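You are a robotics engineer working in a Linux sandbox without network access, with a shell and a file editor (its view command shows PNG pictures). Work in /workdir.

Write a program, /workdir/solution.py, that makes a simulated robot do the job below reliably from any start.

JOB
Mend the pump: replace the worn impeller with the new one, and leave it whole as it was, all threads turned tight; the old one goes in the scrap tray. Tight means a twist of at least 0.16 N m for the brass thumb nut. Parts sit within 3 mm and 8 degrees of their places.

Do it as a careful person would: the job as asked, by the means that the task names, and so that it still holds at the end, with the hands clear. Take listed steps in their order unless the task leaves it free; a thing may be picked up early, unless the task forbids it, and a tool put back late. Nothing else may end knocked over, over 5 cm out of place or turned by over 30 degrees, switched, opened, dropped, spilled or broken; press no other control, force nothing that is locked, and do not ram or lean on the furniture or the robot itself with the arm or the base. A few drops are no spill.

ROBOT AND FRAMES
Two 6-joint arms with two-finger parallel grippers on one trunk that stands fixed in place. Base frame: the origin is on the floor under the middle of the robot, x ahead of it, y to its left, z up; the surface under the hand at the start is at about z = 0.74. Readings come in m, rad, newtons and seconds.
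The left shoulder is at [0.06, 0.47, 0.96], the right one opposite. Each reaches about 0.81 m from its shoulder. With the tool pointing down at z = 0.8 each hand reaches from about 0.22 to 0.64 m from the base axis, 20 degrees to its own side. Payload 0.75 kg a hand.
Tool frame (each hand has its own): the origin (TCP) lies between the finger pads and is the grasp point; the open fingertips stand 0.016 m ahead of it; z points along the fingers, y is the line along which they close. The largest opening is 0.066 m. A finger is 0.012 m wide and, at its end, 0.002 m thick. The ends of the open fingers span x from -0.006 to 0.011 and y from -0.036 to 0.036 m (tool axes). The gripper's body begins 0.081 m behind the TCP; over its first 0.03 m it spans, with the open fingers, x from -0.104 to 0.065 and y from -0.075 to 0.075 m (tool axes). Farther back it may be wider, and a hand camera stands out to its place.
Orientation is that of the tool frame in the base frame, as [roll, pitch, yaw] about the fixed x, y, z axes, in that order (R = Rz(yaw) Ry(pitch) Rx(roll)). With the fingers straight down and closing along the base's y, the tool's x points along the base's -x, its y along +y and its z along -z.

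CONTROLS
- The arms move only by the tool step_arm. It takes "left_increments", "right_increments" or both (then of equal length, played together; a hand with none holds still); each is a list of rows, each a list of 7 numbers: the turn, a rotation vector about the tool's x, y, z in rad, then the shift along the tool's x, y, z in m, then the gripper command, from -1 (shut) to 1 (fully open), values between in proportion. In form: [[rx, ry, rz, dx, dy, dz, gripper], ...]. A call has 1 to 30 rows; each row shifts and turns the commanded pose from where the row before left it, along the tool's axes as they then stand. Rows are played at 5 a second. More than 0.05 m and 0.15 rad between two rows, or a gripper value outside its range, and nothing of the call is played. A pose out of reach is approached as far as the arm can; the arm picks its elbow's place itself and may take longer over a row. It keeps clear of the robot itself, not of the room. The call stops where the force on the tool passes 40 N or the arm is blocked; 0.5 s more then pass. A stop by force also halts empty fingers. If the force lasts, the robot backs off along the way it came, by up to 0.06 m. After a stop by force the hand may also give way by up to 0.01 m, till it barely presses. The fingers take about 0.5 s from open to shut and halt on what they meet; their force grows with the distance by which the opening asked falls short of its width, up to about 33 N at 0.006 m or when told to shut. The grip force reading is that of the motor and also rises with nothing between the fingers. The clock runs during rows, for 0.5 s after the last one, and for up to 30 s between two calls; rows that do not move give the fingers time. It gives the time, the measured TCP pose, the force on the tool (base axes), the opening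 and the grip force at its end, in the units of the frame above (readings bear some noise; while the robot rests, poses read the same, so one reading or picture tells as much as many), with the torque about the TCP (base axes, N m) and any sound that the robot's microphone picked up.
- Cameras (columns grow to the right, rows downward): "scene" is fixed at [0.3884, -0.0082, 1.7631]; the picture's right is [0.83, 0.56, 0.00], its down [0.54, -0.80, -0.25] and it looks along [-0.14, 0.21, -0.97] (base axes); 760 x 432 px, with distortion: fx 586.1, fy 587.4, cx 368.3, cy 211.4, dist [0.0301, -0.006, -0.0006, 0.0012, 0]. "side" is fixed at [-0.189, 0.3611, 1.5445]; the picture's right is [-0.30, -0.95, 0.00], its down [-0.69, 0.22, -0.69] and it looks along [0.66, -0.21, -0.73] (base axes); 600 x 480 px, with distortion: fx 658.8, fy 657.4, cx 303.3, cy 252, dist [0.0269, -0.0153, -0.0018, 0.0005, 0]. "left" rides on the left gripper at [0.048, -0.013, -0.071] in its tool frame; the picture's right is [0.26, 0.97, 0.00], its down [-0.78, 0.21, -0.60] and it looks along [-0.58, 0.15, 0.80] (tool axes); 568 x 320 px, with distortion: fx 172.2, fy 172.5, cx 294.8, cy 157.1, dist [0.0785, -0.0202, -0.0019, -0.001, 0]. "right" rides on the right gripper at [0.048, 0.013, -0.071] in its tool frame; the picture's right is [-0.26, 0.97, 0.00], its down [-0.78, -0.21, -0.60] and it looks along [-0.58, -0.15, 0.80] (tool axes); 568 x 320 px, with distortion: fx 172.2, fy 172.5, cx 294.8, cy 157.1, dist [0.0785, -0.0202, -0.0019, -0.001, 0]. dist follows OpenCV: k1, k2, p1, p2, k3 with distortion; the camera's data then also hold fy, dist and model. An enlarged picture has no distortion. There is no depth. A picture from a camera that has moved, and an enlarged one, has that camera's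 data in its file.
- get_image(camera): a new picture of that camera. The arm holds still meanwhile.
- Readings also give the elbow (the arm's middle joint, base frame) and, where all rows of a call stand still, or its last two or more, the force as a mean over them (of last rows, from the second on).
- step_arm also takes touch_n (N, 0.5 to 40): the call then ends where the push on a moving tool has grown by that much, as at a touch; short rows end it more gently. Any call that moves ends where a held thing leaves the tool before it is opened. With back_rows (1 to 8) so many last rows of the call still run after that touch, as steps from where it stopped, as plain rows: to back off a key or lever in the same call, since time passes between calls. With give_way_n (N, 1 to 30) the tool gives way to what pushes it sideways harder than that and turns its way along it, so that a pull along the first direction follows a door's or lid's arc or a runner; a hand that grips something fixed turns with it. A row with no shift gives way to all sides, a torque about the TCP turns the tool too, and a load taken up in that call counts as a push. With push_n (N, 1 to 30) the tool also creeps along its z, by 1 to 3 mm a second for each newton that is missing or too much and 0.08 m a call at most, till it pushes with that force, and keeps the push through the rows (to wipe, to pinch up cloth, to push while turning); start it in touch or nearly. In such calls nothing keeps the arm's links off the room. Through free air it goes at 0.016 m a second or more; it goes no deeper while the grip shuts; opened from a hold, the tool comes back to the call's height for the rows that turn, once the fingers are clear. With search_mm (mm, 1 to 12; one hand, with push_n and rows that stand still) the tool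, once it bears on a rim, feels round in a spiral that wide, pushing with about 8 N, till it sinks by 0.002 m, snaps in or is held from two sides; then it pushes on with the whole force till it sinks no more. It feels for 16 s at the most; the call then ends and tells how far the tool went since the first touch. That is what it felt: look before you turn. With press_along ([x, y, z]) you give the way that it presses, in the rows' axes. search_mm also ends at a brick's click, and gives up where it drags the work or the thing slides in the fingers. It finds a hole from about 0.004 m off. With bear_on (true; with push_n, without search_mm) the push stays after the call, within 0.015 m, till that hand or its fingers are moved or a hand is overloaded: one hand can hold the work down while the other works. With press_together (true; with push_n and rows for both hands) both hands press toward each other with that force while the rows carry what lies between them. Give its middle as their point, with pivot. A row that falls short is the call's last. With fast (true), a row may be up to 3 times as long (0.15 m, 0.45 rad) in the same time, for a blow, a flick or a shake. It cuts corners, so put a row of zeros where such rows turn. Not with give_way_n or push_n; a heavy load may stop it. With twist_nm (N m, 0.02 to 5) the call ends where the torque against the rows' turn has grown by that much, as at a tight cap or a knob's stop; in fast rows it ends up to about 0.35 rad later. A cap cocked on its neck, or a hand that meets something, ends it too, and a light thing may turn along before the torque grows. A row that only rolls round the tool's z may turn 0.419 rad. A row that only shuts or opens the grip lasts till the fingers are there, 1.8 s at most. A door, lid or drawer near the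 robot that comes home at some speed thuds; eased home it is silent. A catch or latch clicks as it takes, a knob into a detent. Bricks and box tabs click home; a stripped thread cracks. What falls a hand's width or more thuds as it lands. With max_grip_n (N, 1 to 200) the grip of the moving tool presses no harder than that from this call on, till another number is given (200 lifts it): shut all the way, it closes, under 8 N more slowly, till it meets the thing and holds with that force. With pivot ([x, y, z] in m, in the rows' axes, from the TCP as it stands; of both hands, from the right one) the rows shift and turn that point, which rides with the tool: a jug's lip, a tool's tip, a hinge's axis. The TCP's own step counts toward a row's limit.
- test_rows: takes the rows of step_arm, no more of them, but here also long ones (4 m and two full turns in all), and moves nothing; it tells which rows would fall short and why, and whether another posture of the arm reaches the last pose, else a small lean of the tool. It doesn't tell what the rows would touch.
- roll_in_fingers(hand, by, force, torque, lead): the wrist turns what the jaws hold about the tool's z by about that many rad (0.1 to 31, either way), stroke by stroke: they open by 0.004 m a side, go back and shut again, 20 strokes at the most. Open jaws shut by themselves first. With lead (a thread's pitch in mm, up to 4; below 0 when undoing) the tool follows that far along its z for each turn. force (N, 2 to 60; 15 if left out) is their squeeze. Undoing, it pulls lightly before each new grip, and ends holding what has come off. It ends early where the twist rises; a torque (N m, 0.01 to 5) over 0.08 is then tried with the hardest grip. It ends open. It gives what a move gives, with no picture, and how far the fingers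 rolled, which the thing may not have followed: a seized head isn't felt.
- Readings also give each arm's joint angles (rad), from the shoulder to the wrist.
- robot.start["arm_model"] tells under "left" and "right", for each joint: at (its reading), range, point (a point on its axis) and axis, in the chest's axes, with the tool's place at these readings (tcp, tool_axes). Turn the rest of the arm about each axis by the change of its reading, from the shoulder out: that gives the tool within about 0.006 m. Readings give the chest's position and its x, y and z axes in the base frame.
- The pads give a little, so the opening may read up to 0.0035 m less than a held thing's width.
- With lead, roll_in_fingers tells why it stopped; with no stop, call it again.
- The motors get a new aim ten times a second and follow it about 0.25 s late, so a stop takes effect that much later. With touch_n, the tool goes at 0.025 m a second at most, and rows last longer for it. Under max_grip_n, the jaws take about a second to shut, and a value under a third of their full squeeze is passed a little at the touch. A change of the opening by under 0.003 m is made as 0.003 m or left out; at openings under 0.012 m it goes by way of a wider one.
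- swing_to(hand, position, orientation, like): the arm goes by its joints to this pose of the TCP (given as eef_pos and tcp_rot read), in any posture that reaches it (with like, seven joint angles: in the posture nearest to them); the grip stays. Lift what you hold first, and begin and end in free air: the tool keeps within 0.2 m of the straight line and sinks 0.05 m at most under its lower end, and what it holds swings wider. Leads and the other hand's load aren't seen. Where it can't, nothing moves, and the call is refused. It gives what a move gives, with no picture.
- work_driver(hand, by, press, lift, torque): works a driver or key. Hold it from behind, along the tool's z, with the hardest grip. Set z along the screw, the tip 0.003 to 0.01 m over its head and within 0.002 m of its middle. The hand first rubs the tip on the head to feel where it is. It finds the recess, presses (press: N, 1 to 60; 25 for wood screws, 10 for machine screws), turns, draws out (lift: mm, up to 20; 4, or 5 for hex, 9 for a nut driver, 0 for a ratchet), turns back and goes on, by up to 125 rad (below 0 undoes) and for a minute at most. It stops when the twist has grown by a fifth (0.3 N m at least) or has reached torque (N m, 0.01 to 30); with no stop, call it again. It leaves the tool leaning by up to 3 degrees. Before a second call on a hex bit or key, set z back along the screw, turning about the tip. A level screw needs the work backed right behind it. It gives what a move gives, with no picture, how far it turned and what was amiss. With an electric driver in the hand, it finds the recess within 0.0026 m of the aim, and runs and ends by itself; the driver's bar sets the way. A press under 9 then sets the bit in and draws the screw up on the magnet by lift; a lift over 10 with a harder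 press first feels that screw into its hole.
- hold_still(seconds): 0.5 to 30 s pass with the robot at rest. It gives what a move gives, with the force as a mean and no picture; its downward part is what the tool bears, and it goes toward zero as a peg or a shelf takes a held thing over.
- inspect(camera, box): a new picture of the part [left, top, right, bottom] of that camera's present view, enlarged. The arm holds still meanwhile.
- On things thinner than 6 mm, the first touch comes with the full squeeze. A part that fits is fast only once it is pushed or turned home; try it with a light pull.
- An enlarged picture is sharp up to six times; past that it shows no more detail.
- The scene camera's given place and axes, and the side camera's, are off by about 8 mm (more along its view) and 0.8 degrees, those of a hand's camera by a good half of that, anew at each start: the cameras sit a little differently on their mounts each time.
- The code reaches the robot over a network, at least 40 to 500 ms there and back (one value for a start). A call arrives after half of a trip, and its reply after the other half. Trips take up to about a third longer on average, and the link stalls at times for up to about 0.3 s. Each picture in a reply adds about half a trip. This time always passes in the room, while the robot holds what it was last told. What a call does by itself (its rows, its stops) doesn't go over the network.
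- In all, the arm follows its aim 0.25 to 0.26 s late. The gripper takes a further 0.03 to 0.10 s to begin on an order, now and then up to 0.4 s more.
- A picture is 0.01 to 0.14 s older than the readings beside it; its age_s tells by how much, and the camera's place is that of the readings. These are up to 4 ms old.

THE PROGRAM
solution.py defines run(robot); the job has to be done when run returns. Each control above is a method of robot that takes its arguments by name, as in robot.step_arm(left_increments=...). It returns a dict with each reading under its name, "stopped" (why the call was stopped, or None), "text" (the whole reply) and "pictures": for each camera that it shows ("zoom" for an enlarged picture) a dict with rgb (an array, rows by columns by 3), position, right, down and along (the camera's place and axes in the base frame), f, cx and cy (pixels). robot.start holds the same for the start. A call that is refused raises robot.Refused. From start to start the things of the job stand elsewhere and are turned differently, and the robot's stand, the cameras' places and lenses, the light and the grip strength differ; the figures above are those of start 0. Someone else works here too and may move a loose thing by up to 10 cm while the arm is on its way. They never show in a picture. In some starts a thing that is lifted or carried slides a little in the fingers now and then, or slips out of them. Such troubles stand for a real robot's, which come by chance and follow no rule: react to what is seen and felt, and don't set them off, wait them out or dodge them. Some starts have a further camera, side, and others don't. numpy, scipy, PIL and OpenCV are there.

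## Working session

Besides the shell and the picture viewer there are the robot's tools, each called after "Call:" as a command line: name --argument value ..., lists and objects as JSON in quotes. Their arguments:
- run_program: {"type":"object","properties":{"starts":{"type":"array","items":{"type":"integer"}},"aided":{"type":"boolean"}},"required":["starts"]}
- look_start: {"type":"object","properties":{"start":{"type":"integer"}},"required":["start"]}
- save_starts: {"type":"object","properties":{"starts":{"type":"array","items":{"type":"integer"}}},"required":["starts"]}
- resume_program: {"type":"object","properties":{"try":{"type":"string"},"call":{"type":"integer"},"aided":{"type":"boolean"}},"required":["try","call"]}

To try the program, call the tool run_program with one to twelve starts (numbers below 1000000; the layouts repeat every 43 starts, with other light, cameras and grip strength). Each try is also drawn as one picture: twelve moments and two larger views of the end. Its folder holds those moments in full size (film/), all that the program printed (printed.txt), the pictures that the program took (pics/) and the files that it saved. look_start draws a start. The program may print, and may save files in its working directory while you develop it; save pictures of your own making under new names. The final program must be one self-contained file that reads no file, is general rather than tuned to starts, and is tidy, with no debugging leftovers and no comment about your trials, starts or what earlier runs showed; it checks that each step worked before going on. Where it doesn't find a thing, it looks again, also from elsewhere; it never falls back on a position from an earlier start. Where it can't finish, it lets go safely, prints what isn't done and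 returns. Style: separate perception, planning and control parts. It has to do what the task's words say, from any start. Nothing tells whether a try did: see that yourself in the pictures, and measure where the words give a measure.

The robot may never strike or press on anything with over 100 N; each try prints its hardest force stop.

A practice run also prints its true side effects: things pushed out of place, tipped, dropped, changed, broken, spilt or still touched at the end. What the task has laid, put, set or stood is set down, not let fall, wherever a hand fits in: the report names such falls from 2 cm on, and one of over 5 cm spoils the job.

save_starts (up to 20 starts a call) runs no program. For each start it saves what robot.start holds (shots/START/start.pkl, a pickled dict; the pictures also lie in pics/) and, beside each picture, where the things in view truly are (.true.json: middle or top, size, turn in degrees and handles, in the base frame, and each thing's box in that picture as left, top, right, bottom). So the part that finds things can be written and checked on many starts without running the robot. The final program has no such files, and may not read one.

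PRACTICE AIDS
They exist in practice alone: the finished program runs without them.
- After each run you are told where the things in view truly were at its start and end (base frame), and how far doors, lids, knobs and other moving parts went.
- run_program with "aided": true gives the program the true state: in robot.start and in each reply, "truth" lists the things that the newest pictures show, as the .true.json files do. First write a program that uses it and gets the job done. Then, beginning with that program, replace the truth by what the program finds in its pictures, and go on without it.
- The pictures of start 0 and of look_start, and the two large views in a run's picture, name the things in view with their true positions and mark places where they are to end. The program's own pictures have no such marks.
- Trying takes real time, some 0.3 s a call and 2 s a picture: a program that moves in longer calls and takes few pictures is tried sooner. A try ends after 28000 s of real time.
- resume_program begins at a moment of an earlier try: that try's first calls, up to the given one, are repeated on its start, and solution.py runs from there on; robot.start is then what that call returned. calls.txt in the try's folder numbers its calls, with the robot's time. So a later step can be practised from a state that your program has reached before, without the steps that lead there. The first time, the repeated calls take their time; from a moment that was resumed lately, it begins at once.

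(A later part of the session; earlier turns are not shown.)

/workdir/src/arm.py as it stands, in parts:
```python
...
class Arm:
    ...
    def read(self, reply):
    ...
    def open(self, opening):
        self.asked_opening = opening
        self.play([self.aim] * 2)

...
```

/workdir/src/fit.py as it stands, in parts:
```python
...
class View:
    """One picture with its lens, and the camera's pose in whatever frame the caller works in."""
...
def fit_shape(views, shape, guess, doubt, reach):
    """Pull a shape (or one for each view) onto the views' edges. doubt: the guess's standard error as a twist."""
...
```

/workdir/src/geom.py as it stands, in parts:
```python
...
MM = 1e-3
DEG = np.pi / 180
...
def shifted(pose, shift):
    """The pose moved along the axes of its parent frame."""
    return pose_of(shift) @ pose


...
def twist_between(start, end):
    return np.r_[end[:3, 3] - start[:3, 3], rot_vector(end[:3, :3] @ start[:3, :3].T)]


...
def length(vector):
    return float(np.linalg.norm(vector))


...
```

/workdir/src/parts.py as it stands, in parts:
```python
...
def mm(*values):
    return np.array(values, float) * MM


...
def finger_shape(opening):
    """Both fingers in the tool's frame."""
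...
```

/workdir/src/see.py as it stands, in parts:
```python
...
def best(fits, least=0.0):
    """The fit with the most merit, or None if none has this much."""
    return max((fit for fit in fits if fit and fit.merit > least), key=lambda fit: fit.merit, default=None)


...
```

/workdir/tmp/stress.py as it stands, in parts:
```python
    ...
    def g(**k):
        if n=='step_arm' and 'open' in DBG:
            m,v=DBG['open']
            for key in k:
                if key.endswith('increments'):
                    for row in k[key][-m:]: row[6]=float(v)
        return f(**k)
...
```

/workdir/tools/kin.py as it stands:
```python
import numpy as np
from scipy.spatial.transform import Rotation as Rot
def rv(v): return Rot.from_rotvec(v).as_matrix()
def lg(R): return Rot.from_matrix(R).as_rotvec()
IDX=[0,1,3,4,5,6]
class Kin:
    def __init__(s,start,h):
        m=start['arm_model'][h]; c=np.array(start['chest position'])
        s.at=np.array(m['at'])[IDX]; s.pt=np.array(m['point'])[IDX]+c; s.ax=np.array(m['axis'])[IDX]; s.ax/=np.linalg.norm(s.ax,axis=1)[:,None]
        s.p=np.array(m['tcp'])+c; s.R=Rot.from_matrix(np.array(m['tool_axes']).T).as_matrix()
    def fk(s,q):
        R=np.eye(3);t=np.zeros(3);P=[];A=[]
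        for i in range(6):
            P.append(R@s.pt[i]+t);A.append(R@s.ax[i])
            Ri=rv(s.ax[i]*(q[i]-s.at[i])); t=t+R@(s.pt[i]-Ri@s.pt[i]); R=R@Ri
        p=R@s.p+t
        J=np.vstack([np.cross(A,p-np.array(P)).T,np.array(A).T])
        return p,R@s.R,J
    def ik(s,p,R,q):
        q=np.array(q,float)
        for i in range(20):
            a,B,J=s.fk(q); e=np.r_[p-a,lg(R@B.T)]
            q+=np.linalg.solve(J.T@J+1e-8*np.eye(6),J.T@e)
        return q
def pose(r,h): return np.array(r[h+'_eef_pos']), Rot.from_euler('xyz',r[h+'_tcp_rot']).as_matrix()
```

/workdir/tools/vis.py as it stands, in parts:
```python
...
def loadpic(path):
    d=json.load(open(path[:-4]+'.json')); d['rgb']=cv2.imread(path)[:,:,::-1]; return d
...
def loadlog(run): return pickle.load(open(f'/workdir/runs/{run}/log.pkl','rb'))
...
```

```bash
cd /workdir && cat tools/fits.py; python tools/fits.py 029_start35 3 1 12 12r 20 13 15 16 17 18 19; ls runs/029_start35/pics | head -40; cat src/kin.py
```

```text
"""fits.py RUN cols scale idx.. : draw logged fits to tmp/v.png"""
import sys,glob,pickle,cv2,numpy as np
run=glob.glob('/workdir/runs/*'+sys.argv[1])[-1]; L=pickle.load(open(run+'/log.pkl','rb'))['log']; cols=int(sys.argv[2]); sc=float(sys.argv[3]); ims=[]
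for k in sys.argv[4:]:
    raw=k.endswith('r'); e=L[int(k.rstrip('r'))]; im=cv2.imdecode(e['jpg'],1)[:,:,::-1].copy(); im=cv2.resize(im,None,fx=sc,fy=sc,interpolation=cv2.INTER_AREA if sc<1 else cv2.INTER_CUBIC)
    if not raw:
        for p,h in zip(e['px'],e['hit']):
            x,y=(p+.5)*sc-.5; cv2.circle(im,(int(x*16),int(y*16)),12,(0,255,0) if h>.3 else (0,0,255),-1,cv2.LINE_AA,4)
    cv2.putText(im,'%s %s %.2f'%(k,e['tag'],e['support']),(4,14),0,.5,(255,255,0),1); ims.append(im)
H=max(i.shape[0] for i in ims); W=max(i.shape[1] for i in ims); rows=-(-len(ims)//cols); out=np.zeros((rows*H,cols*W,3),np.uint8)
for k,i in enumerate(ims): out[k//cols*H:k//cols*H+i.shape[0],k%cols*W:k%cols*W+i.shape[1]]=i
cv2.imwrite('/workdir/tmp/v.png',out)
000_left.json
000_left.png
000_right.json
000_right.png
000_scene.json
000_scene.png
000_side.json
000_side.png
009_scene.json
009_scene.png
010_zoom.json
010_zoom.png
011_side.json
011_side.png
013_zoom.json
013_zoom.png
014_scene.json
014_scene.png
015_zoom.json
015_zoom.png
016_zoom.json
016_zoom.png
017_zoom.json
017_zoom.png
019_scene.json
019_scene.png
020_zoom.json
020_zoom.png
021_zoom.json
021_zoom.png
022_zoom.json
022_zoom.png
023_scene.json
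023_scene.png
024_zoom.json
024_zoom.png
026_zoom.json
026_zoom.png
027_zoom.json
027_zoom.png
from geom import *

# ---------------------------------------------------------------------------
# Planning: the arm's kinematics and their calibration
# ---------------------------------------------------------------------------

MOVING_JOINTS = [0, 1, 3, 4, 5, 6]


def sweep(start, end):
    """Joint positions on the straight way in joint space."""
    change = np.abs(end - start)
    count = int(np.ceil(max(change @ [18, 18, 16, 8, 8, 2.8], change.sum() / 0.13, 2)))
    return np.linspace(start, end, count + 1)[1:]


class Chain:
    """The arm as its motors report it: waist, shoulder, elbow and a spherical wrist."""

    def __init__(self, start, side):
        model = start["arm_model"][side]
        points = np.array(model["point"])[MOVING_JOINTS]
        at = np.array(model["at"])[MOVING_JOINTS]
        self.limits = np.array(model["range"])[MOVING_JOINTS]
        self.shoulder = points[1] + np.round(start["chest position"], 3)
        upper, fore = points[2] - points[1], points[4] - points[2]
        self.upper, self.fore, self.hand = length(upper), length(fore), length(model["tcp"] - points[4])
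        self.crank = at[2] - np.arccos(unit(upper) @ unit(fore))
        mirror = np.sign(model["axis"][0][2])
        self.signs = np.array([mirror, 1, 1, mirror, 1, mirror])

    def links(self, joints):
        """The elbow, the wrist and the tool's pose."""
        waist, shoulder, elbow, roll, pitch, spin = joints * self.signs
        heading = rot_z(waist)
        elbow_at = self.shoulder + heading @ rot([0, shoulder + self.crank, 0]) @ UP * self.upper
        forearm = heading @ rot([0, shoulder + elbow, 0])
        wrist_at = elbow_at + forearm[:, 2] * self.fore
        axes = forearm @ rot_z(roll) @ rot([0, pitch, 0]) @ rot_z(spin)
        return elbow_at, wrist_at, pose_of(wrist_at + axes[:, 2] * self.hand, axes)

    def forward(self, joints):
        return self.links(joints)[2]

    def inverse(self, poses):
        """Joint angles with the elbow up, for one pose or many; a pose out of reach gives the stretched arm."""
        x, y, z = np.moveaxis(poses[..., :3, 3] - poses[..., :3, 2] * self.hand - self.shoulder, -1, 0)
        cosine = (x * x + y * y + z * z - self.upper ** 2 - self.fore ** 2) / (2 * self.upper * self.fore)
        waist, bend = np.arctan2(y, x), np.arccos(np.clip(cosine, -1, 1))
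        lift = np.arctan2(self.fore * np.sin(bend), self.upper + self.fore * np.cos(bend))
        shoulder, elbow = np.arctan2(np.hypot(x, y), z) - lift - self.crank, bend + self.crank
        forearm = Rotation.from_euler("ZY", np.c_[waist.ravel(), (shoulder + elbow).ravel()]).inv().as_matrix()
        rest = forearm.reshape(poses[..., :3, :3].shape) @ poses[..., :3, :3]
        roll, spin = np.arctan2(rest[..., 1, 2], rest[..., 0, 2]), np.arctan2(rest[..., 2, 1], -rest[..., 2, 0])
        pitch = np.arccos(np.clip(rest[..., 2, 2], -1, 1))
        return np.stack([waist, shoulder, elbow, roll, pitch, spin], axis=-1) * self.signs

    def stretch(self, joints):
        """The distance from the shoulder to the wrist."""
        bend = joints[..., 2] - self.crank
        return np.sqrt(self.upper ** 2 + self.fore ** 2 + 2 * self.upper * self.fore * np.cos(bend))

    def room(self, joints):
        """How far the joints are from the nearest of their limits."""
        return np.minimum(joints - self.limits[:, 0], self.limits[:, 1] - joints).min(axis=-1)


class Calibration:
    """Where the tool truly is: offsets of the joints, of the arm's stand and of the camera on the hand."""

    JOINT_DOUBT = np.array([0.02, 0.02, 0.02, 0.06, 0.05, 0.03])
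    STAND_DOUBT = np.array([0.012, 0.012, 0.006, 0.01, 0.01, 0.02])
    SIGHT_NOISE = np.array([0.25 * MM] * 3 + [0.12 * DEG] * 3)

    def __init__(self, chain, mount):
        self.chain = chain
        self.first_mount, self.mount_doubt = mount, np.array([4 * MM] * 3 + [0.5 * DEG] * 3)
        self.sightings = []
        self.set_values(np.zeros(18))

    def set_values(self, values):
        self.values = values
        self.offsets = values[:6]
        self.stand = nudged(pose_of(self.chain.shoulder), values[6:12]) @ pose_of(-self.chain.shoulder)
        self.mount = nudged(self.first_mount, values[12:])

    def set_mount(self, mount):
        self.first_mount, self.mount_doubt = mount, np.array([0.15 * MM] * 3 + [0.12 * DEG] * 3)
        self.set_values(np.r_[self.values[:12], np.zeros(6)])

    def tool(self, joints):
        return self.stand @ self.chain.forward(joints + self.offsets)

    def camera(self, joints):
        return self.tool(joints) @ self.mount

    def joints(self, poses):
        return self.chain.inverse(inverse(self.stand) @ poses) - self.offsets

    def line(self, start, end, step=0.02):
        """Joint positions that carry the tool along a straight line."""
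        twist = twist_between(start, end)
        count = int(np.ceil(max(length(twist[:3]) / step, length(twist[3:]) / 0.12, 1)))
        return [self.joints(nudged(start, twist * (k + 1) / count)) for k in range(count)]

    def add_sighting(self, joints, landmark, seen, information):
        """The landmark, whose true pose is known, was seen at a pose in the camera's frame."""
        spread = np.linalg.inv(information) + np.diag(self.SIGHT_NOISE ** 2)
        self.sightings.append((joints, landmark, seen, np.linalg.cholesky(np.linalg.inv(spread)).T))
        self.solve()

    def misfit(self, values):
        self.set_values(values)
        misses = [weight @ twist_between(landmark, self.camera(joints) @ seen)
                  for joints, landmark, seen, weight in self.sightings]
        softened = [miss / (1 + miss @ miss / 36) ** 0.25 for miss in misses]
        return np.concatenate(softened + [values / np.r_[self.JOINT_DOUBT, self.STAND_DOUBT, self.mount_doubt]])

    def solve(self):
        self.set_values(least_squares(self.misfit, self.values, x_scale=1e-3, max_nfev=30).x)
```

View /workdir/tmp/v.png

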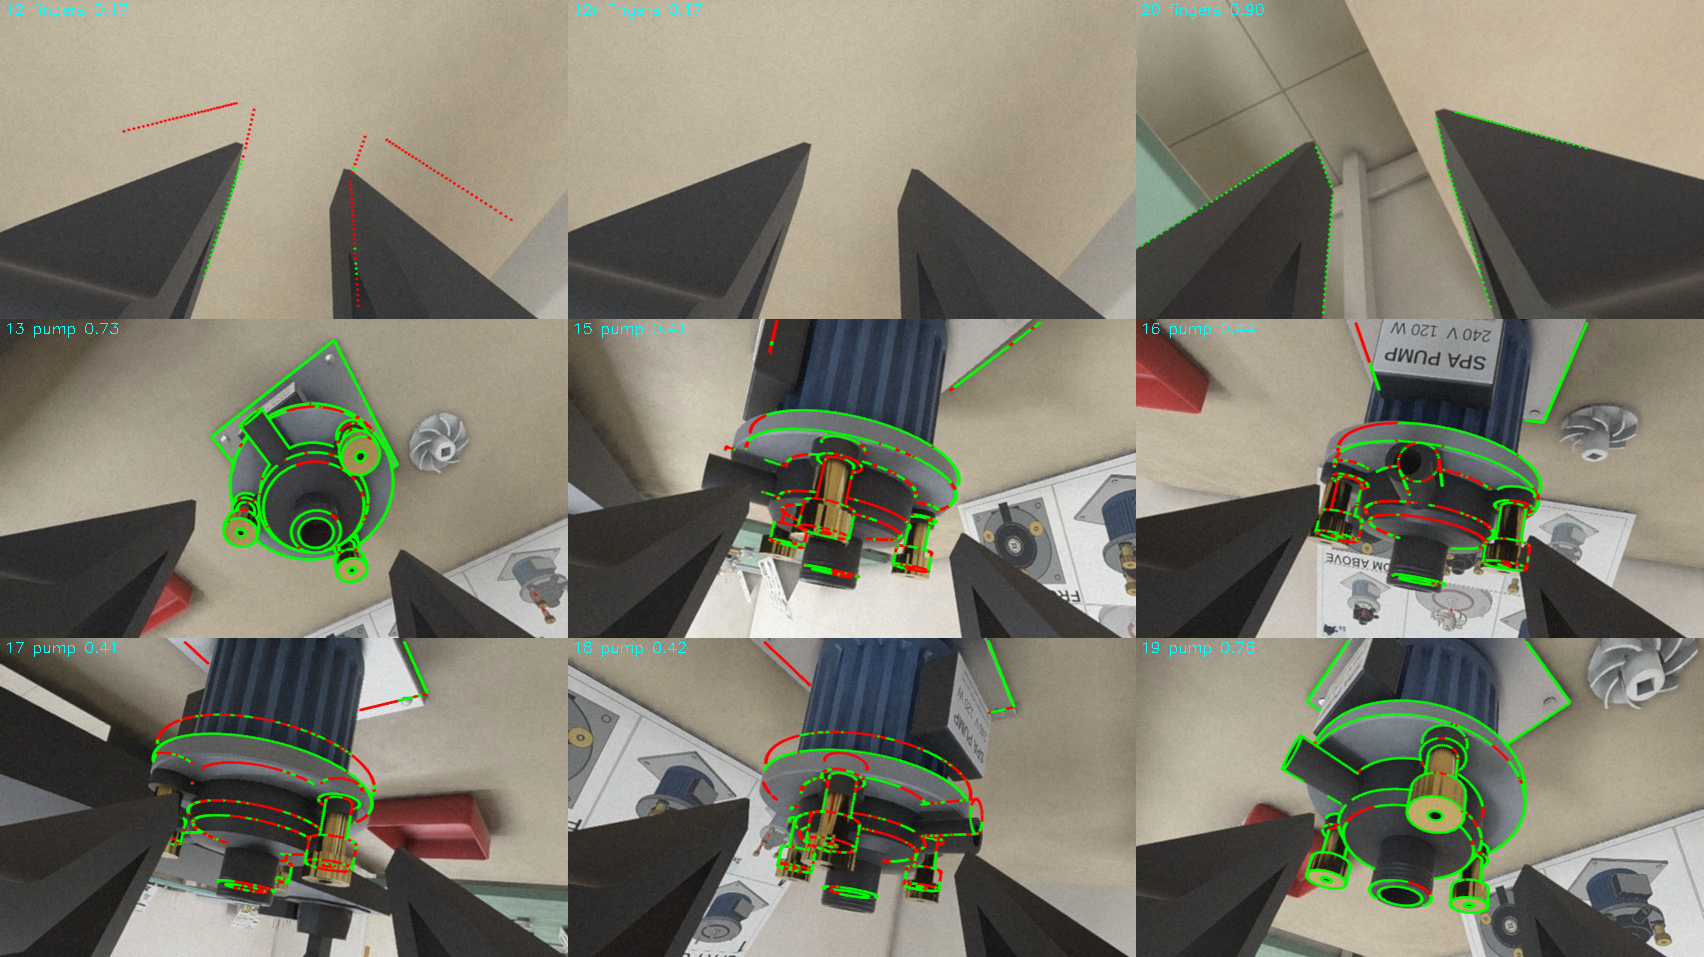

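```bash
cd /workdir && cat src/fit.py src/parts.py src/geom.py
```

```text
from geom import *

# ---------------------------------------------------------------------------
# Perception: fitting the edges of a known shape to pictures
# ---------------------------------------------------------------------------


class Solid:
    """A convex body."""

    def __init__(self, corners, planes=None):
        self.corners = np.asarray(corners, float)
        self.planes = np.unique(ConvexHull(self.corners).equations.round(7), axis=0) if planes is None else planes
        self.low, self.high = self.corners.min(axis=0), self.corners.max(axis=0)

    def moved(self, pose):
        return Solid(apply(pose, self.corners), self.planes @ inverse(pose))


class Shape:
    """A rigid thing: the edges that show in a picture and the solids that hide them."""

    def __init__(self, step=1.0 * MM):
        self.step = step
        self.points = np.zeros((0, 3))
        self.tangents = np.zeros((0, 3))
        self.tags = np.zeros(0, object)
        self.rods = []
        self.solids = []

    def curve(self, points, tangents, tag=""):
        self.points = np.vstack([self.points, points])
        self.tangents = np.vstack([self.tangents, unit(np.asarray(tangents))])
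        self.tags = np.r_[self.tags, [tag] * len(points)]

    def ring(self, radius, height, centre=(0, 0), tag=""):
        angles = np.linspace(0, 2 * np.pi, max(24, int(2 * np.pi * radius / self.step)), endpoint=False)
        c, s = np.cos(angles), np.sin(angles)
        self.curve(np.c_[centre[0] + radius * c, centre[1] + radius * s, height + 0 * c], np.c_[-s, c, 0 * c], tag)

    def line(self, start, end, tag=""):
        start, end = np.asarray(start, float), np.asarray(end, float)
        count = max(6, int(length(end - start) / self.step))
        share = (np.arange(count)[:, None] + 1) / (count + 1)
        self.curve(start + share * (end - start), np.tile(end - start, (count, 1)), tag)

    def polygon(self, corners, tag=""):
        for start, end in zip(corners, np.roll(corners, -1, axis=0)):
            self.line(start, end, tag)

    def rod(self, start, end, radius, tag=""):
        """A cylinder's two outlines, which depend on where it is seen from."""
        self.rods.append((np.asarray(start, float), np.asarray(end, float), radius, tag))

    def solid(self, corners):
        self.solids.append(Solid(corners))

    def drum(self, profile, centre=(0, 0)):
        """A convex solid of revolution, given as (radius, height) pairs."""
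        angles = np.linspace(0, 2 * np.pi, 24, endpoint=False)
        self.solid([polar(r, a, h) + [centre[0], centre[1], 0] for r, h in profile for a in angles])

    def block(self, low, high):
        self.solid([[x, y, z] for x in (low[0], high[0]) for y in (low[1], high[1]) for z in (low[2], high[2])])

    def joined(self, other, pose=np.eye(4), edges=True):
        """A new shape: this one with another standing at a pose in its frame."""
        both = Shape()
        both.points, both.tangents, both.tags, both.rods = self.points, self.tangents, self.tags, list(self.rods)
        both.solids = self.solids + [solid.moved(pose) for solid in other.solids]
        if edges:
            both.points = np.vstack([self.points, apply(pose, other.points)])
            both.tangents = np.vstack([self.tangents, other.tangents @ pose[:3, :3].T])
            both.tags = np.r_[self.tags, other.tags]
            both.rods += [(apply(pose, a), apply(pose, b), r, tag) for a, b, r, tag in other.rods]
        return both

    def edges_from(self, eye):
        """Points, tangents and tags of all edges as seen from a point, hidden or not."""
        outlines = Shape()
        for start, end, radius, tag in self.rods:
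            axis = unit(end - start)
            across = (eye - start) - ((eye - start) @ axis) * axis
            if length(across) > 1.5 * radius:
                cosine = radius / length(across)
                for side in (-1, 1):
                    out = cosine * unit(across) + side * np.sqrt(1 - cosine ** 2) * np.cross(axis, unit(across))
                    outlines.line(start + radius * out, end + radius * out, tag)
        return (np.vstack([self.points, outlines.points]), np.vstack([self.tangents, outlines.tangents]),
                np.r_[self.tags, outlines.tags])

    def hides(self, eye, points, margin=-0.15 * MM):
        """Which of the points are hidden from the eye by the solids, grown by a margin."""
        hidden = np.zeros(len(points), bool)
        for solid in self.solids:
            outside = solid.planes[:, :3] @ eye + solid.planes[:, 3] - margin
            slope = (points - eye) @ solid.planes[:, :3].T
            share = -outside / np.where(np.abs(slope) < 1e-12, 1e-12, slope)
            enter = np.where(slope < 0, share, 0).max(axis=1)
            leave = np.where(slope >= 0, share, 1).min(axis=1)
            hidden |= enter < np.minimum(leave, 1)
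        return hidden

    def distance(self, points, most):
        """How far each point is from the nearest solid; near corners it is underrated."""
        distance = np.full(len(points), most)
        low, high = points.min(axis=0) - most, points.max(axis=0) + most
        for solid in self.solids:
            if np.all(solid.low < high) and np.all(solid.high > low):
                near = np.all((points > solid.low - most) & (points < solid.high + most), axis=1)
                outside = points[near] @ solid.planes[:, :3].T + solid.planes[:, 3]
                distance[near] = np.minimum(distance[near], outside.max(axis=1))
        return distance


class View:
    """One picture with its lens, and the camera's pose in whatever frame the caller works in."""

    def __init__(self, picture, pose=None):
        self.rgb = np.ascontiguousarray(picture["rgb"], np.uint8)
        self.height, self.width = self.rgb.shape[:2]
        self.focal = np.array([picture["f"], picture.get("fy", picture["f"])])
        self.centre = np.array([picture["cx"], picture["cy"]]) - 0.5
        self.dist = np.asarray(picture.get("dist", np.zeros(5)), float)
        axes = np.column_stack([picture["right"], picture["down"], picture["along"]])
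        self.given_pose = pose_of(picture["position"], Rotation.from_matrix(axes).as_matrix())
        self.pose = self.given_pose if pose is None else pose
        self.blinds = []
        self.lab = cv2.cvtColor(self.rgb.astype(np.float32) / 255, cv2.COLOR_RGB2Lab)
        self.smooth = cv2.GaussianBlur(self.lab, (0, 0), 0.8)

    def project(self, points):
        """Pixels of points given in the view's working frame; far off the picture if behind the lens."""
        local = apply(inverse(self.pose), points)
        flat = local[..., :2] / np.maximum(local[..., 2:], 1e-4)
        if self.dist.any():
            k1, k2, p1, p2 = self.dist[:4]
            x, y = flat[..., 0], flat[..., 1]
            r2 = np.minimum(x * x + y * y, 3.5)
            gain = 1 + k1 * r2 + k2 * r2 * r2
            flat = np.stack([x * gain + 2 * p1 * x * y + p2 * (r2 + 2 * x * x),
                             y * gain + p1 * (r2 + 2 * y * y) + 2 * p2 * x * y], axis=-1)
        return flat * self.focal + self.centre

    def rays(self, pixels):
        flat = (np.asarray(pixels, float).reshape(-1, 2) - self.centre) / self.focal
        if self.dist.any():
            flat = cv2.undistortPoints(flat[:, None], np.eye(3), self.dist)[:, 0]
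        return unit(np.c_[flat, np.ones(len(flat))]) @ self.pose[:3, :3].T

    def on_level(self, pixels, height):
        """Where the rays through these pixels meet a horizontal plane."""
        rays, eye = self.rays(pixels), self.pose[:3, 3]
        return eye + rays * ((height - eye[2]) / np.minimum(rays[:, 2], -1e-6))[:, None]

    def inside(self, pixels, border=0):
        return np.all((pixels >= border) & (pixels <= [self.width - 1 - border, self.height - 1 - border]), axis=-1)

    def shows(self, points):
        """Which points lie in the picture and not behind one of its blinds: (shape, pose, margin)."""
        shown = self.inside(self.project(points), 3)
        for shape, pose, margin in self.blinds:
            into = inverse(pose)
            shown[shown] = ~shape.hides(apply(into, self.pose[:3, 3]), apply(into, points[shown]), margin)
        return shown

    def pick(self, image, points):
        """An image's values at the pixels nearest to where points show."""
        columns, rows = np.rint(np.clip(self.project(points), 0, [self.width - 1, self.height - 1])).astype(int).T
        return image[rows, columns]

    def sample(self, image, pixels):
        pixels = np.asarray(pixels, np.float32)
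        return cv2.remap(image, pixels[..., 0], pixels[..., 1], cv2.INTER_LINEAR, borderMode=cv2.BORDER_REPLICATE)


class EdgeSearch:
    """The visible edge points of a shape in one view, each with the picture's edges found across it."""

    CANDIDATES = 4

    def __init__(self, view, shape, pose, reach):
        self.view = view
        eye = apply(inverse(pose), view.pose[:3, 3])
        points, tangents, tags = shape.edges_from(eye)
        pixels = view.project(apply(pose, points))
        facing = ~shape.hides(eye, points)
        keep = facing & view.shows(apply(pose, points))
        self.out_of_sight = facing.sum() - keep.sum()
        self.points, self.tags, self.pixels = points[keep], tags[keep], pixels[keep]
        along = unit(view.project(apply(pose, self.points + 1e-4 * tangents[keep])) - self.pixels)
        self.normals = along[:, ::-1] * [-1, 1]
        self.offsets = self.strengths = np.zeros((0, self.CANDIDATES))
        if len(self.points):
            self.find_edges(along, int(np.ceil(reach)) + 2)

    def find_edges(self, along, reach):
        steps = np.arange(-reach, reach + 1.0)
        lines = self.pixels[:, None] + steps[None, :, None] * self.normals[:, None]
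        profile = np.mean([self.view.sample(self.view.smooth, lines + side * along[:, None])
                           for side in (-1.5, 0, 1.5)], axis=0)
        slope = np.linalg.norm(profile[:, 2:] - profile[:, :-2], axis=2) / 2
        slope /= 0.5 + np.minimum(profile[:, 1:-1, 0], 60) / 100
        before, middle, after = slope[:, :-2], slope[:, 1:-1], slope[:, 2:]
        peaks = np.where((middle >= before) & (middle > after), middle, 0)
        fine = steps[2:-2] + 0.5 * (before - after) / np.minimum(before - 2 * middle + after, -1e-6)
        best = np.argsort(-peaks, axis=1)[:, :self.CANDIDATES]
        peaks = np.take_along_axis(peaks, best, axis=1)
        self.offsets = np.take_along_axis(fine, best, axis=1)
        self.strengths = peaks ** 4 / (peaks ** 4 + 0.9 ** 4) * (0.6 + 0.4 * peaks / (peaks + 3))

    def travel(self, pose):
        """How far each point lies across its edge at this pose, in pixels from where the search was made."""
        return np.sum((self.view.project(apply(pose, self.points)) - self.pixels) * self.normals, axis=1)

    def match(self, pose, spread):
        """For each point the miss to the edges near it and how much that counts."""
        misses = self.offsets - self.travel(pose)[:, None]
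        weights = self.strengths * np.exp(-0.5 * np.minimum((misses / spread) ** 2, 50))
        total = weights.sum(axis=1)
        return (weights * misses).sum(axis=1) / (total + 1e-9), total / (total + 0.15), weights.max(axis=1)

    def jacobian(self, pose):
        here = self.travel(pose)
        return np.column_stack([(self.travel(nudged(pose, 1e-6 * step)) - here) / 1e-6 for step in np.eye(6)])


class Fit:
    """A shape's pose as found in pictures.

    support is the share of its visible edges that were seen; merit also counts those out of sight, as met by chance.
    """

    CHANCE = 0.35

    def __init__(self, pose, information, searches):
        self.pose, self.information, self.searches = pose, information, searches
        self.hits = np.concatenate([s.match(pose, 1.5)[2] for s in searches])
        self.tags = np.concatenate([s.tags for s in searches])
        self.count = len(self.hits)
        self.support = float(self.hits.sum() / max(self.count, 1))
        out_of_sight = sum(search.out_of_sight for search in searches)
        self.merit = float(self.hits.sum() + self.CHANCE * out_of_sight) / max(self.count + out_of_sight, 1)

    def support_of(self, *tags):
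        hits = self.hits[np.isin(self.tags, tags)]
        return float(hits.mean()) if len(hits) > 5 else np.nan


def fit_shape(views, shape, guess, doubt, reach):
    """Pull a shape (or one for each view) onto the views' edges. doubt: the guess's standard error as a twist."""
    shapes = shape if isinstance(shape, list) else [shape] * len(views)
    stiffness = np.diag(1 / np.asarray(doubt, float) ** 2)
    pose, information = guess, stiffness
    spread = max(reach / 2, 1.0)
    while True:
        searches = [EdgeSearch(view, seen, pose, 2 * spread + 2) for view, seen in zip(views, shapes)]
        jacobians = [search.jacobian(pose) for search in searches]
        for _ in range(6):
            information, pull = stiffness.copy(), stiffness @ twist_between(pose, guess)
            for search, jacobian in zip(searches, jacobians):
                miss, weight, _ = search.match(pose, spread)
                weighted = jacobian.T * (weight / (4 * spread ** 2))
                information += weighted @ jacobian
                pull += weighted @ miss
            pose = nudged(pose, np.linalg.solve(information, pull))
        if spread <= 1.0:
            return Fit(pose, information, searches)
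        spread = max(spread / 1.7, 1.0)
from fit import *

# ---------------------------------------------------------------------------
# Perception: the parts. Each stands on its own origin with z up; the pump's
# origin is the middle of its flange's top face, with the spout toward -x.
# ---------------------------------------------------------------------------

FLANGE_HEIGHT = 104 * MM
STUDS = [polar(52 * MM, angle * DEG) for angle in (0, 115, -115)]
EAR_HEIGHT = 8 * MM
NUT_HEIGHT = 33 * MM
COVER_HEIGHT = 56 * MM
IMPELLER_HEIGHT = 28 * MM
SHOULDER_HEIGHT = 3 * MM
SHAFT_HEIGHT = 24 * MM
STUD_HEIGHT = 20 * MM
FULL_OPENING = 66 * MM


def mm(*values):
    return np.array(values, float) * MM


def rectangle(x, y, height):
    return mm((x, y, height), (-x, y, height), (-x, -y, height), (x, -y, height))


def nut_shape():
    nut = Shape()
    nut.ring(11.6 * MM, NUT_HEIGHT, tag="head")
    nut.ring(3 * MM, NUT_HEIGHT, tag="bore")
    nut.ring(11.6 * MM, 21.1 * MM, tag="neck")
    nut.ring(6.7 * MM, 0, tag="foot")
    nut.ring(3 * MM, 0, tag="bore")
    nut.rod(mm(0, 0, 0), mm(0, 0, 21), 6.7 * MM, "shank")
    nut.rod(mm(0, 0, 21), mm(0, 0, 33), 11.65 * MM, "head")
    nut.drum(mm((11.6, 21.1), (11.6, 33)))
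    nut.drum(mm((6.7, 0), (6.7, 22)))
    return nut


def cover_shape():
    cover = Shape()
    dome = mm((39.9, 0), (39.95, 19.9), (36, 26), (16, 29))
    for radius, height in dome[:3]:
        cover.ring(radius, height, tag="dome")
    cover.drum(dome)
    cover.ring(11.3 * MM, COVER_HEIGHT, tag="inlet")
    cover.ring(16.1 * MM, 55 * MM, tag="inlet")
    cover.drum(mm((16.1, 20), (16.1, 55), (15, 56)))
    for stud in STUDS:
        cover.ring(10.4 * MM, EAR_HEIGHT, stud, "ear")
        cover.ring(10.4 * MM, 0, stud, "ear")
        cover.drum(mm((10.4, 0), (10.4, 8)), stud)
        cover.solid(mm(*itertools.product((36, 48), (-7, 7), (0, 8))) @ rot_z(heading_of(stud)).T)
    angles = np.linspace(0, 2 * np.pi, 48, endpoint=False)
    mouth = mm(*[(-72, 8.65 * np.cos(a), 12.2 + 8.65 * np.sin(a)) for a in angles])
    cover.curve(mouth, np.roll(mouth, 1, axis=0) - np.roll(mouth, -1, axis=0), "spout")
    cover.rod(mm(-41, 0, 12.2), mm(-72, 0, 12.2), 8.65 * MM, "spout")
    cover.solid(np.vstack([mouth[::2], mouth[::2] * [0, 1, 1]]))
    return cover


def body_shape():
    body = Shape()
    body.ring(62.9 * MM, -1.1 * MM, tag="flange")
    body.ring(62.9 * MM, -10.2 * MM, tag="flange")
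    body.drum(mm((62, 0), (62.9, -1.1), (62.9, -10.2)))
    body.drum(mm((48, -10), (48, -100)))
    body.block(mm(-62.5, -27.5, -72), mm(0, 27.5, -34))
    body.polygon(rectangle(64.8, 69.8, -99.5), "plate")
    body.block(mm(-64.8, -69.8, -104), mm(64.8, 69.8, -99.5))
    return body


def impeller_shape():
    impeller = Shape()
    impeller.ring(28 * MM, 0, tag="disc")
    impeller.ring(28 * MM, 2.6 * MM, tag="disc")
    impeller.drum(mm((28, 0), (28, 2.6)))
    impeller.ring(9.5 * MM, 26.7 * MM, tag="hub")
    impeller.ring(8.6 * MM, IMPELLER_HEIGHT, tag="hub")
    impeller.rod(mm(0, 0, 12), mm(0, 0, 26), 9.5 * MM, "hub")
    impeller.drum(mm((9.5, 0), (9.5, 26.7), (8.6, 28)))
    impeller.polygon(rectangle(4.25, 4.25, 28), "bore")
    for vane in range(8):
        middle = np.array([polar((12.3 + 15 * share) * MM, (45 * vane + 0.8 + 41.5 * share) * DEG, 11.75 * MM)
                           for share in np.linspace(0, 1, 16)])
        along = unit(np.gradient(middle, axis=0))
        for side in (-1, 1):
            impeller.curve(middle + side * 0.8 * MM * np.cross(UP, along), along, "vane")
    return impeller


def seat_shape():
    """What the cover hides of the flange: the O-ring and the studs."""
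    seat = Shape()
    seat.ring(34.5 * MM, 1.2 * MM, tag="ring")
    seat.ring(31.2 * MM, 1.8 * MM, tag="ring")
    for stud in STUDS:
        seat.rod(stud, stud + mm(0, 0, 19), 3 * MM, "stud")
        seat.ring(2.6 * MM, STUD_HEIGHT, stud, "stud")
        seat.drum(mm((2.9, 0), (2.9, 19), (2.5, 19.9)), stud)
    return seat


def shaft_shape():
    shaft = Shape()
    shaft.ring(9.05 * MM, SHOULDER_HEIGHT, tag="shoulder")
    shaft.drum(mm((9.05, 0), (9.05, 3)))
    foot, neck, tip = rectangle(4, 4, 3), rectangle(4, 4, 21), rectangle(2.65, 2.65, 24)
    shaft.polygon(neck, "shaft")
    shaft.polygon(tip, "shaft")
    for corners in zip(foot, neck, tip):
        shaft.line(*corners[:2], "shaft")
        shaft.line(*corners[1:], "shaft")
    shaft.solid(np.vstack([foot, neck, tip]))
    return shaft


def tray_shape():
    tray = Shape(2 * MM)
    for inset, height in ((0, 35), (3, 35), (3, 4), (0, 0)):
        for side in (-1, 1):
            tray.line(mm(side * (60 - inset), -65, height), mm(side * (60 - inset), 65, height))
            tray.line(mm(-50, side * (75 - inset), height), mm(50, side * (75 - inset), height))
    tray.block(mm(-60, -75, 0), mm(60, 75, 4))
    for side in (-1, 1):
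        tray.block(mm(side * 57, -75, 0), mm(side * 60, 75, 35))
        tray.block(mm(-60, side * 72, 0), mm(60, side * 75, 35))
    return tray


def leaflet_shape():
    """A sheet that leans back by 60 degrees, facing -x."""
    def on_sheet(*places):
        return mm(*[(-96.5 + rise * np.cos(60 * DEG), y, rise * np.sin(60 * DEG)) for y, rise in places])

    leaflet = Shape(5 * MM)
    sheet = on_sheet((210, 1), (-210, 1), (-210, 304), (210, 304))
    leaflet.polygon(sheet)
    leaflet.polygon(on_sheet((-82, 18), (-190, 18), (-190, 119), (-82, 119)))
    leaflet.solid(np.vstack([sheet, mm((97, 210, 0), (97, -210, 0), (97, 210, 263), (97, -210, 263))]))
    return leaflet


def finger_shape(opening):
    """Both fingers in the tool's frame."""
    fingers = Shape()
    for side in (-1, 1):
        def at(*corners):
            return (mm(*corners) + [0, opening / 2, 0]) * [1, side, 1]
        tip_near, tip_far, heel, back_tip, back = at((8.3, 0, 15.8), (-1.23, 0, 15.8), (-10.36, 2.45, -10),
                                                     (8.82, 2.76, 14), (14.76, 15.19, -15))
        fingers.line(tip_near, tip_far, "tip")
        fingers.line(tip_far, heel, "tip")
        fingers.line(back_tip, back, "tip")
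        fingers.solid(at((8.4, 0, 15.8), (-1.23, 0, 15.8), (8.4, 1.9, 15.8), (-1.23, 1.9, 15.8),
                         (19.4, 5, -37.5), (19.4, 24.8, -37.5), (-20, 5, -37.5), (-20, 24.8, -37.5)))
        fingers.solid(at(*[(x, y, z) for y in (5.5, 32) for x, z in
                           ((19, -36), (27, -40), (32.5, -48), (32.5, -56), (26, -62), (-27, -62), (-20, -36))]))
    return fingers


NUT, COVER, IMPELLER = nut_shape(), cover_shape(), impeller_shape()
BODY, SEAT, SHAFT = body_shape(), seat_shape(), shaft_shape()
TRAY, LEAFLET = tray_shape(), leaflet_shape()
import itertools
from collections import namedtuple
from contextlib import suppress
from functools import cache, partial

import cv2
import numpy as np
from scipy.optimize import least_squares
from scipy.spatial import ConvexHull
from scipy.spatial.transform import Rotation

# ---------------------------------------------------------------------------
# Geometry. A pose is a 4 x 4 matrix, a twist is [shift, rotation vector].
# ---------------------------------------------------------------------------

MM = 1e-3
DEG = np.pi / 180
UP = np.array([0.0, 0.0, 1.0])


def rot(vector):
    return cv2.Rodrigues(np.asarray(vector, float))[0]


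def rot_z(angle):
    return rot([0.0, 0.0, angle])


def rot_vector(matrix):
    return Rotation.from_matrix(matrix).as_rotvec()


def pose_of(position=(0, 0, 0), rotation=None):
    pose = np.eye(4)
    pose[:3, 3] = position
    if rotation is not None:
        pose[:3, :3] = rotation
    return pose


def inverse(pose):
    return pose_of(-pose[:3, :3].T @ pose[:3, 3], pose[:3, :3].T)


def apply(pose, points):
    return np.asarray(points, float) @ pose[:3, :3].T + pose[:3, 3]


def shifted(pose, shift):
    """The pose moved along the axes of its parent frame."""
    return pose_of(shift) @ pose


def raised(pose, height):
    return shifted(pose, UP * height)


def turned(pose, angle):
    """The pose turned about its own z."""
    return pose @ pose_of(rotation=rot_z(angle))


def nudged(pose, twist):
    """The pose moved by a twist about its own origin, along its parent's axes."""
    return pose_of(pose[:3, 3] + twist[:3], rot(twist[3:]) @ pose[:3, :3])


def twist_between(start, end):
    return np.r_[end[:3, 3] - start[:3, 3], rot_vector(end[:3, :3] @ start[:3, :3].T)]


def yaw_of(pose):
    return np.arctan2(pose[1, 0] - pose[0, 1], pose[0, 0] + pose[1, 1])


def heading_of(vector):
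    return np.arctan2(vector[1], vector[0])


def tilt_of(pose):
    return np.arccos(np.clip(pose[2, 2], -1, 1))


def stands(pose):
    return tilt_of(pose) < 15 * DEG


def levelled(pose):
    """The pose set exactly upright, if it nearly is."""
    return pose_of(pose[:3, 3], rot_z(yaw_of(pose))) if stands(pose) else pose


def wrap(angle, period=2 * np.pi):
    return (angle + period / 2) % period - period / 2


def polar(radius, angle, height=0.0):
    return np.array([radius * np.cos(angle), radius * np.sin(angle), height])


def length(vector):
    return float(np.linalg.norm(vector))


def unit(vectors):
    return vectors / (np.linalg.norm(vectors, axis=-1, keepdims=True) + 1e-12)


def is_near(first, second, distance, angle):
    twist = twist_between(first, second)
    return length(twist[:3]) < distance and length(twist[3:]) < angle


def ball(centre, radius):
    """Points that outline a ball."""
    return centre + radius * unit(np.array(list(itertools.product((-1, 0, 1), repeat=3))))
```

```bash
cd /workdir && cat tools/vis.py | head -30; cat tools/sub.py; cat tmp/t2.py | head -30; sed -n 20,30p runs/029_start35/calls.txt | cut -c1-200; grep -h "fingers sup" runs/02[6-9]*/log.txt | awk '{print $5}' | sort | uniq -c | head -30;  grep -h "fingers sup" runs/02[6-9]*/log.txt | sed 's/.*moved//' | tr -d '[]' | python -c "
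import sys,numpy as np
a=np.array([[float(x) for x in l.split()] for l in sys.stdin]); print(len(a),a.std(0).round(2),abs(a).max(0))"
```

```text
import sys,json,cv2,numpy as np,pickle
sys.path[:0]=['/workdir/src','/workdir/tools']
np.set_printoptions(suppress=True,linewidth=200,precision=4)
from mont import mont
def loadpic(path):
    d=json.load(open(path[:-4]+'.json')); d['rgb']=cv2.imread(path)[:,:,::-1]; return d
def draw(view,fits,scale=2,gamma=0.7,k=0):
    from geom import apply
    im=((view.rgb[:,:,::-1]/255.)**gamma*255).astype(np.uint8)
    im=cv2.resize(im,None,fx=scale,fy=scale,interpolation=cv2.INTER_CUBIC)
    for f in fits:
        for s in f.searches:
            if s.view is not view: continue
            px=view.project(apply(f.pose,s.points)); w=s.match(f.pose,1.5)[2]
            for p,ww in zip(px,w):
                x,y=((p+.5)*scale-.5); 
                cv2.circle(im,(int(x*16),int(y*16)),14,(0,255,0) if ww>.3 else (0,0,255),-1,cv2.LINE_AA,4)
    return im
def logview(e):
    from fit import View
    from geom import pose_of
    G=e['given']; v=View(dict(rgb=e['rgb'],f=e['focal'][0],fy=e['focal'][1],cx=e['centre'][0]+.5,cy=e['centre'][1]+.5,dist=e['dist'],position=G[:3,3],right=G[:3,0],down=G[:3,1],along=G[:3,2]),e['pose']); v.joints=e['joints']; return v
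def loadlog(run): return pickle.load(open(f'/workdir/runs/{run}/log.pkl','rb'))
def rectify(v,pose,z,half,res):
    from geom import apply
    g=np.arange(-half,half,res); X,Y=np.meshgrid(g,-g); P=apply(pose,np.stack([X,Y,0*X+z],-1)); im=v.sample(v.rgb[:,:,::-1].copy(),v.project(P))
    for t in np.arange(-int(half/.005),int(half/.005)+1)*.005:
        k=int(round((t+half)/res)); 
        if k<len(g): im[k,::6]=(255,0,0) if t else (0,0,255); im[::6,k]=(255,0,0) if t else (0,0,255)
    return im
def sub(path,a,b):
    path='/workdir/src/'+path+'.py'; s=open(path).read(); assert s.count(a)==1,(path,a,s.count(a)); open(path,'w').write(s.replace(a,b))
import sys; sys.path[:0]=['/workdir/src','/workdir/tools']
from vis import *
from see import *
import time,glob
def lv(e,w=0.0326):
    e=dict(e); e['rgb']=cv2.imdecode(e['jpg'],1); v=logview(e)
    if e['tool'] is not None: v.blinds=[(finger_shape(w),e['tool'],1.2*MM)]
    v.tool=e['tool']
    return v
class Cam:
    def __init__(s,v): s.v=v
    def look(s,p=None): return s.v
w=World(); w.place_pump([0,2],0); nut=w.nuts[0]
LOGS={r:loadlog(r)['log'] for r in ('026_start43','026_start4','026_start13','025_start21','025_start4')}
ims=[]
for r,k,reach in (('026_start43',177,.018),('026_start43',159,.009),('026_start43',168,.009),('026_start43',203,.009),('026_start43',214,.018),('026_start13',227,.009),('026_start13',248,.018),('025_start21',130,.018),('025_start4',142,.018)):
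    e=LOGS[r][k]; v=lv(e); t=time.time()
    f=measure(Cam(v),w,nut,e['guess'] if k!=177 else LOGS[r][168]['fit'],reach,np.pi)
    print(r,k,f and ('%.2f %.2f'%(f.support,f.merit),(nut.middle(f.pose)*1e3).round(1),'tilt %.1f'%(tilt_of(f.pose)/DEG)),'%.1fs'%(time.time()-t))
    ims.append(cv2.resize(draw(v,[f] if f else [],1,1),(456,260)))
class A(Cam): pass
for k in (119,121,130):
    e=LOGS['026_start4'][k]; a=A(lv(e,.03)); a.load=w.cover; a.pose=e['tool']; a.hold=inverse(e['tool'])@e['guess']; t=time.time()
    h=measure_hold(a,w); print(k,(twist_between(e['guess'],e['tool']@h)*[1e3,1e3,1e3,57,57,57]).round(1),time.time()-t)
cv2.imwrite('/workdir/tmp/v.png',np.vstack([np.hstack(ims[i:i+3]) for i in (0,3,6)]))
20 57.0 s inspect
21 58.3 s get_image
22 59.1 s get_image
23 61.1 s step_arm
24 61.7 s inspect
25 63.6 s step_arm
26 64.1 s inspect
27 66.0 s step_arm
28 66.6 s inspect
29 72.4 s step_arm
30 77.6 s step_arm
      1 0.15
      2 0.17
      1 0.22
      1 0.23
      2 0.25
      3 0.37
      1 0.39
      1 0.42
      1 0.44
      1 0.56
      1 0.58
      1 0.62
      1 0.68
      2 0.69
      1 0.87
      3 0.88
      4 0.89
      8 0.90
     22 0.91
     13 0.92
      2 0.93
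72 [2.16 2.24 5.53 0.29 0.46 0.44] [ 4.9  5.4 15.5  0.9  1.5  1.6]
```

```bash
cd /workdir && cat > tmp/m1.py <<'EOF'
import sys; sys.path[:0]=['/workdir/src','/workdir/tools']
from vis import *
from see import *
import time,glob,os,re
from multiprocessing import Pool
def one(run):
    D=loadlog(run); L=D['log']; txt=open(f'runs/{run}/log.txt').read(); out=[]
    calls=[int(x) for x in re.findall(r'> find_mount \w+ #(\d+)',txt)]
    files=sorted(glob.glob(f'runs/{run}/pics/*_zoom.png'))
    for e in [e for e in L if e['tag']=='fingers']:
        k=[i for i,f in enumerate(files) if length(np.array(json.load(open(f[:-4]+'.json'))['position'])-e['given'][:3,3])<2e-5 and abs(json.load(open(f[:-4]+'.json'))['f']-e['focal'][0])<.5]
        if not k: continue
        views=[View(loadpic(f),np.eye(4)) for f in files[k[0]:k[0]+3]]
        shapes=[finger_shape(o) for o in mm(20,44,66)]
        t=time.time()
        doubt=[4*MM]*3+[.6*DEG]*3
        fits=[fit_shape(views,shapes,shifted(e['guess'],s),doubt,24) for s in itertools.product(*[mm(-6,0,6)]*2,mm(-10,0,10))]
        f=best(fits); good=sum(g.support>f.support-.02 for g in fits)
        out.append('%s old %.2f new %.2f n %d good %d %s %.1fs'%(run,e['support'],f.support,f.count,good,(twist_between(e['guess'],f.pose)*[1e3,1e3,1e3,57,57,57]).round(1),time.time()-t))
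    return out
runs=[r[5:] for r in sorted(glob.glob('runs/02[679]*')) if os.path.exists(r+'/log.pkl')]
with Pool(4) as p:
    for o in p.imap(one,runs):
        for l in o:
            if float(l.split()[2])<.85 or float(l.split()[4])<.85 or int(l.split()[8])<6: print(l,flush=True)
EOF
nproc; OMP_NUM_THREADS=1 python tmp/m1.py
```

```text
2
026_start0 old 0.90 new 0.90 n 370 good 5 [-2.6 -1.2  1.5 -0.2 -0.2 -0.3] 2.3s
026_start11 old 0.91 new 0.90 n 384 good 5 [-1.4 -2.6  9.1 -0.1  0.1  0.4] 1.2s
026_start12 old 0.39 new 0.90 n 369 good 5 [ 5.4  0.9  4.1 -0.1 -0.2 -0.6] 2.3s
026_start15 old 0.25 new 0.91 n 364 good 6 [-4.5 -3.4 -1.2 -0.  -0.2  0.4] 2.4s
026_start15 old 0.44 new 0.89 n 359 good 5 [-0.3 -4.4 -3.8  0.   0.3  0.2] 2.1s
026_start2 old 0.90 new 0.77 n 377 good 6 [ 4.5 -1.2  5.7  0.1 -0.2  0.3] 2.0s
026_start21 old 0.58 new 0.88 n 366 good 4 [-3.4  0.3  5.3  0.1  0.1 -0.2] 1.9s
026_start29 old 0.91 new 0.92 n 368 good 4 [-1.2  0.4  4.  -0.4  0.2  0.1] 2.1s
026_start29 old 0.91 new 0.89 n 358 good 4 [ 0.4 -0.2 -1.2 -0.1 -0.3 -0.3] 2.2s
026_start4 old 0.69 new 0.89 n 388 good 4 [ 2.8  1.3 16.3 -0.2 -0.1 -0.1] 2.3s
026_start43 old 0.56 new 0.90 n 343 good 7 [ 3.2 -3.7 -5.8  0.2 -0.  -0.1] 2.0s
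026_start43 old 0.91 new 0.91 n 362 good 4 [-0.3 -0.5  0.1 -0.2 -0.  -0.3] 2.4s
026_start5 old 0.89 new 0.90 n 357 good 5 [-1.5 -0.9 -1.  -0.3 -0.1  0.1] 1.0s
027_start16 old 0.90 new 0.91 n 364 good 5 [ 2.5 -4.9  2.7  0.5  0.3 -0.2] 1.9s
027_start19 old 0.91 new 0.90 n 388 good 5 [ 2.3 -4.3  9.5  0.4 -0.   0.5] 1.5s
027_start22 old 0.87 new 0.87 n 368 good 3 [-1.8  0.4  5.2 -0.3  0.3 -0.1] 2.1s
027_start23 old 0.37 new 0.89 n 353 good 6 [-5.3  1.2  7.5  0.1  0.   0.4] 1.7s
027_start24 old 0.92 new 0.93 n 386 good 5 [-3.  -0.9  9.6 -0.  -0.3 -0.3] 2.3s
027_start24 old 0.91 new 0.91 n 347 good 5 [-0.2  2.6 -1.3  0.1  0.2  0.2] 2.2s
027_start25 old 0.93 new 0.89 n 367 good 3 [-0.1 -2.2  1.8  0.   0.1  0.2] 1.3s
027_start25 old 0.68 new 0.89 n 386 good 4 [-3.6 -4.6 15.1  0.2 -0.2 -0.4] 2.1s
027_start26 old 0.90 new 0.90 n 306 good 3 [  2.    1.7 -13.6   0.    0.   -0.2] 1.9s
027_start27 old 0.91 new 0.89 n 354 good 5 [-0.5  1.2 -0.3 -0.   0.2  0. ] 1.9s
027_start28 old 0.91 new 0.91 n 363 good 4 [-0.6 -0.9  0.6  0.   0.3 -0. ] 2.0s
027_start30 old 0.37 new 0.92 n 327 good 3 [ 6.1 -5.   3.6  0.   0.2  0. ] 2.0s
027_start30 old 0.15 new 0.90 n 358 good 3 [ 8.8 -5.8 -1.   0.2  0.2 -0.2] 2.0s
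027_start32 old 0.22 new 0.88 n 386 good 5 [ 1.4  2.6 14.9 -0.3 -0.3 -0. ] 2.0s
027_start33 old 0.88 new 0.90 n 380 good 5 [-2.5 -2.6  8.5 -0.3 -0.2 -0.3] 1.8s
029_start34 old 0.23 new 0.89 n 319 good 4 [-3.9  5.3  1.1 -0.2  0.1 -0.1] 2.1s
029_start35 old 0.17 new 0.92 n 374 good 3 [-5.2  4.2 12.2 -0.2 -0.1  0.2] 2.3s
029_start36 old 0.25 new 0.90 n 351 good 5 [ 5.6  1.6 -1.2 -0.3 -0.3  0.1] 1.7s
029_start37 old 0.89 new 0.72 n 352 good 6 [-4.9  0.1 -0.1  0.1 -0.  -0.4] 1.4s
029_start38 old 0.62 new 0.89 n 375 good 5 [-3.3 -0.7  7.2  0.3 -0.2 -0.2] 2.0s
029_start39 old 0.92 new 0.92 n 351 good 5 [ 1.5  0.6 -2.1  0.   0.2  0. ] 2.1s
029_start39 old 0.42 new 0.90 n 344 good 6 [-3.7 -2.6 -6.2 -0.2 -0.3  0.5] 2.1s
029_start40 old 0.92 new 0.91 n 365 good 4 [-0.7  1.   3.6  0.1  0.6 -0.6] 2.1s
029_start41 old 0.92 new 0.92 n 390 good 4 [-0.3 -1.5 12.4 -0.   0.   0. ] 2.2s
029_start42 old 0.91 new 0.78 n 363 good 7 [ 2.8 -0.5  1.   0.  -0.2  0.2] 2.1s
029_start44 old 0.69 new 0.92 n 368 good 9 [ 3.3  2.5  7.7 -0.4  0.2  0.1] 1.4s
029_start44 old 0.91 new 0.79 n 368 good 4 [ 0.7 -3.8  0.1 -0.1 -0.3  0. ] 1.9s
029_start46 old 0.17 new 0.83 n 314 good 6 [  3.8  -2.5 -12.9   0.2   0.2   0.4] 2.2s
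029_start46 old 0.92 new 0.90 n 375 good 4 [ 0.6 -3.6  3.2  0.1  0.3  0.2] 1.0s
029_start49 old 0.37 new 0.91 n 298 good 6 [-6.5  1.4 -3.5  0.3  0.4  0. ] 0.9s
```

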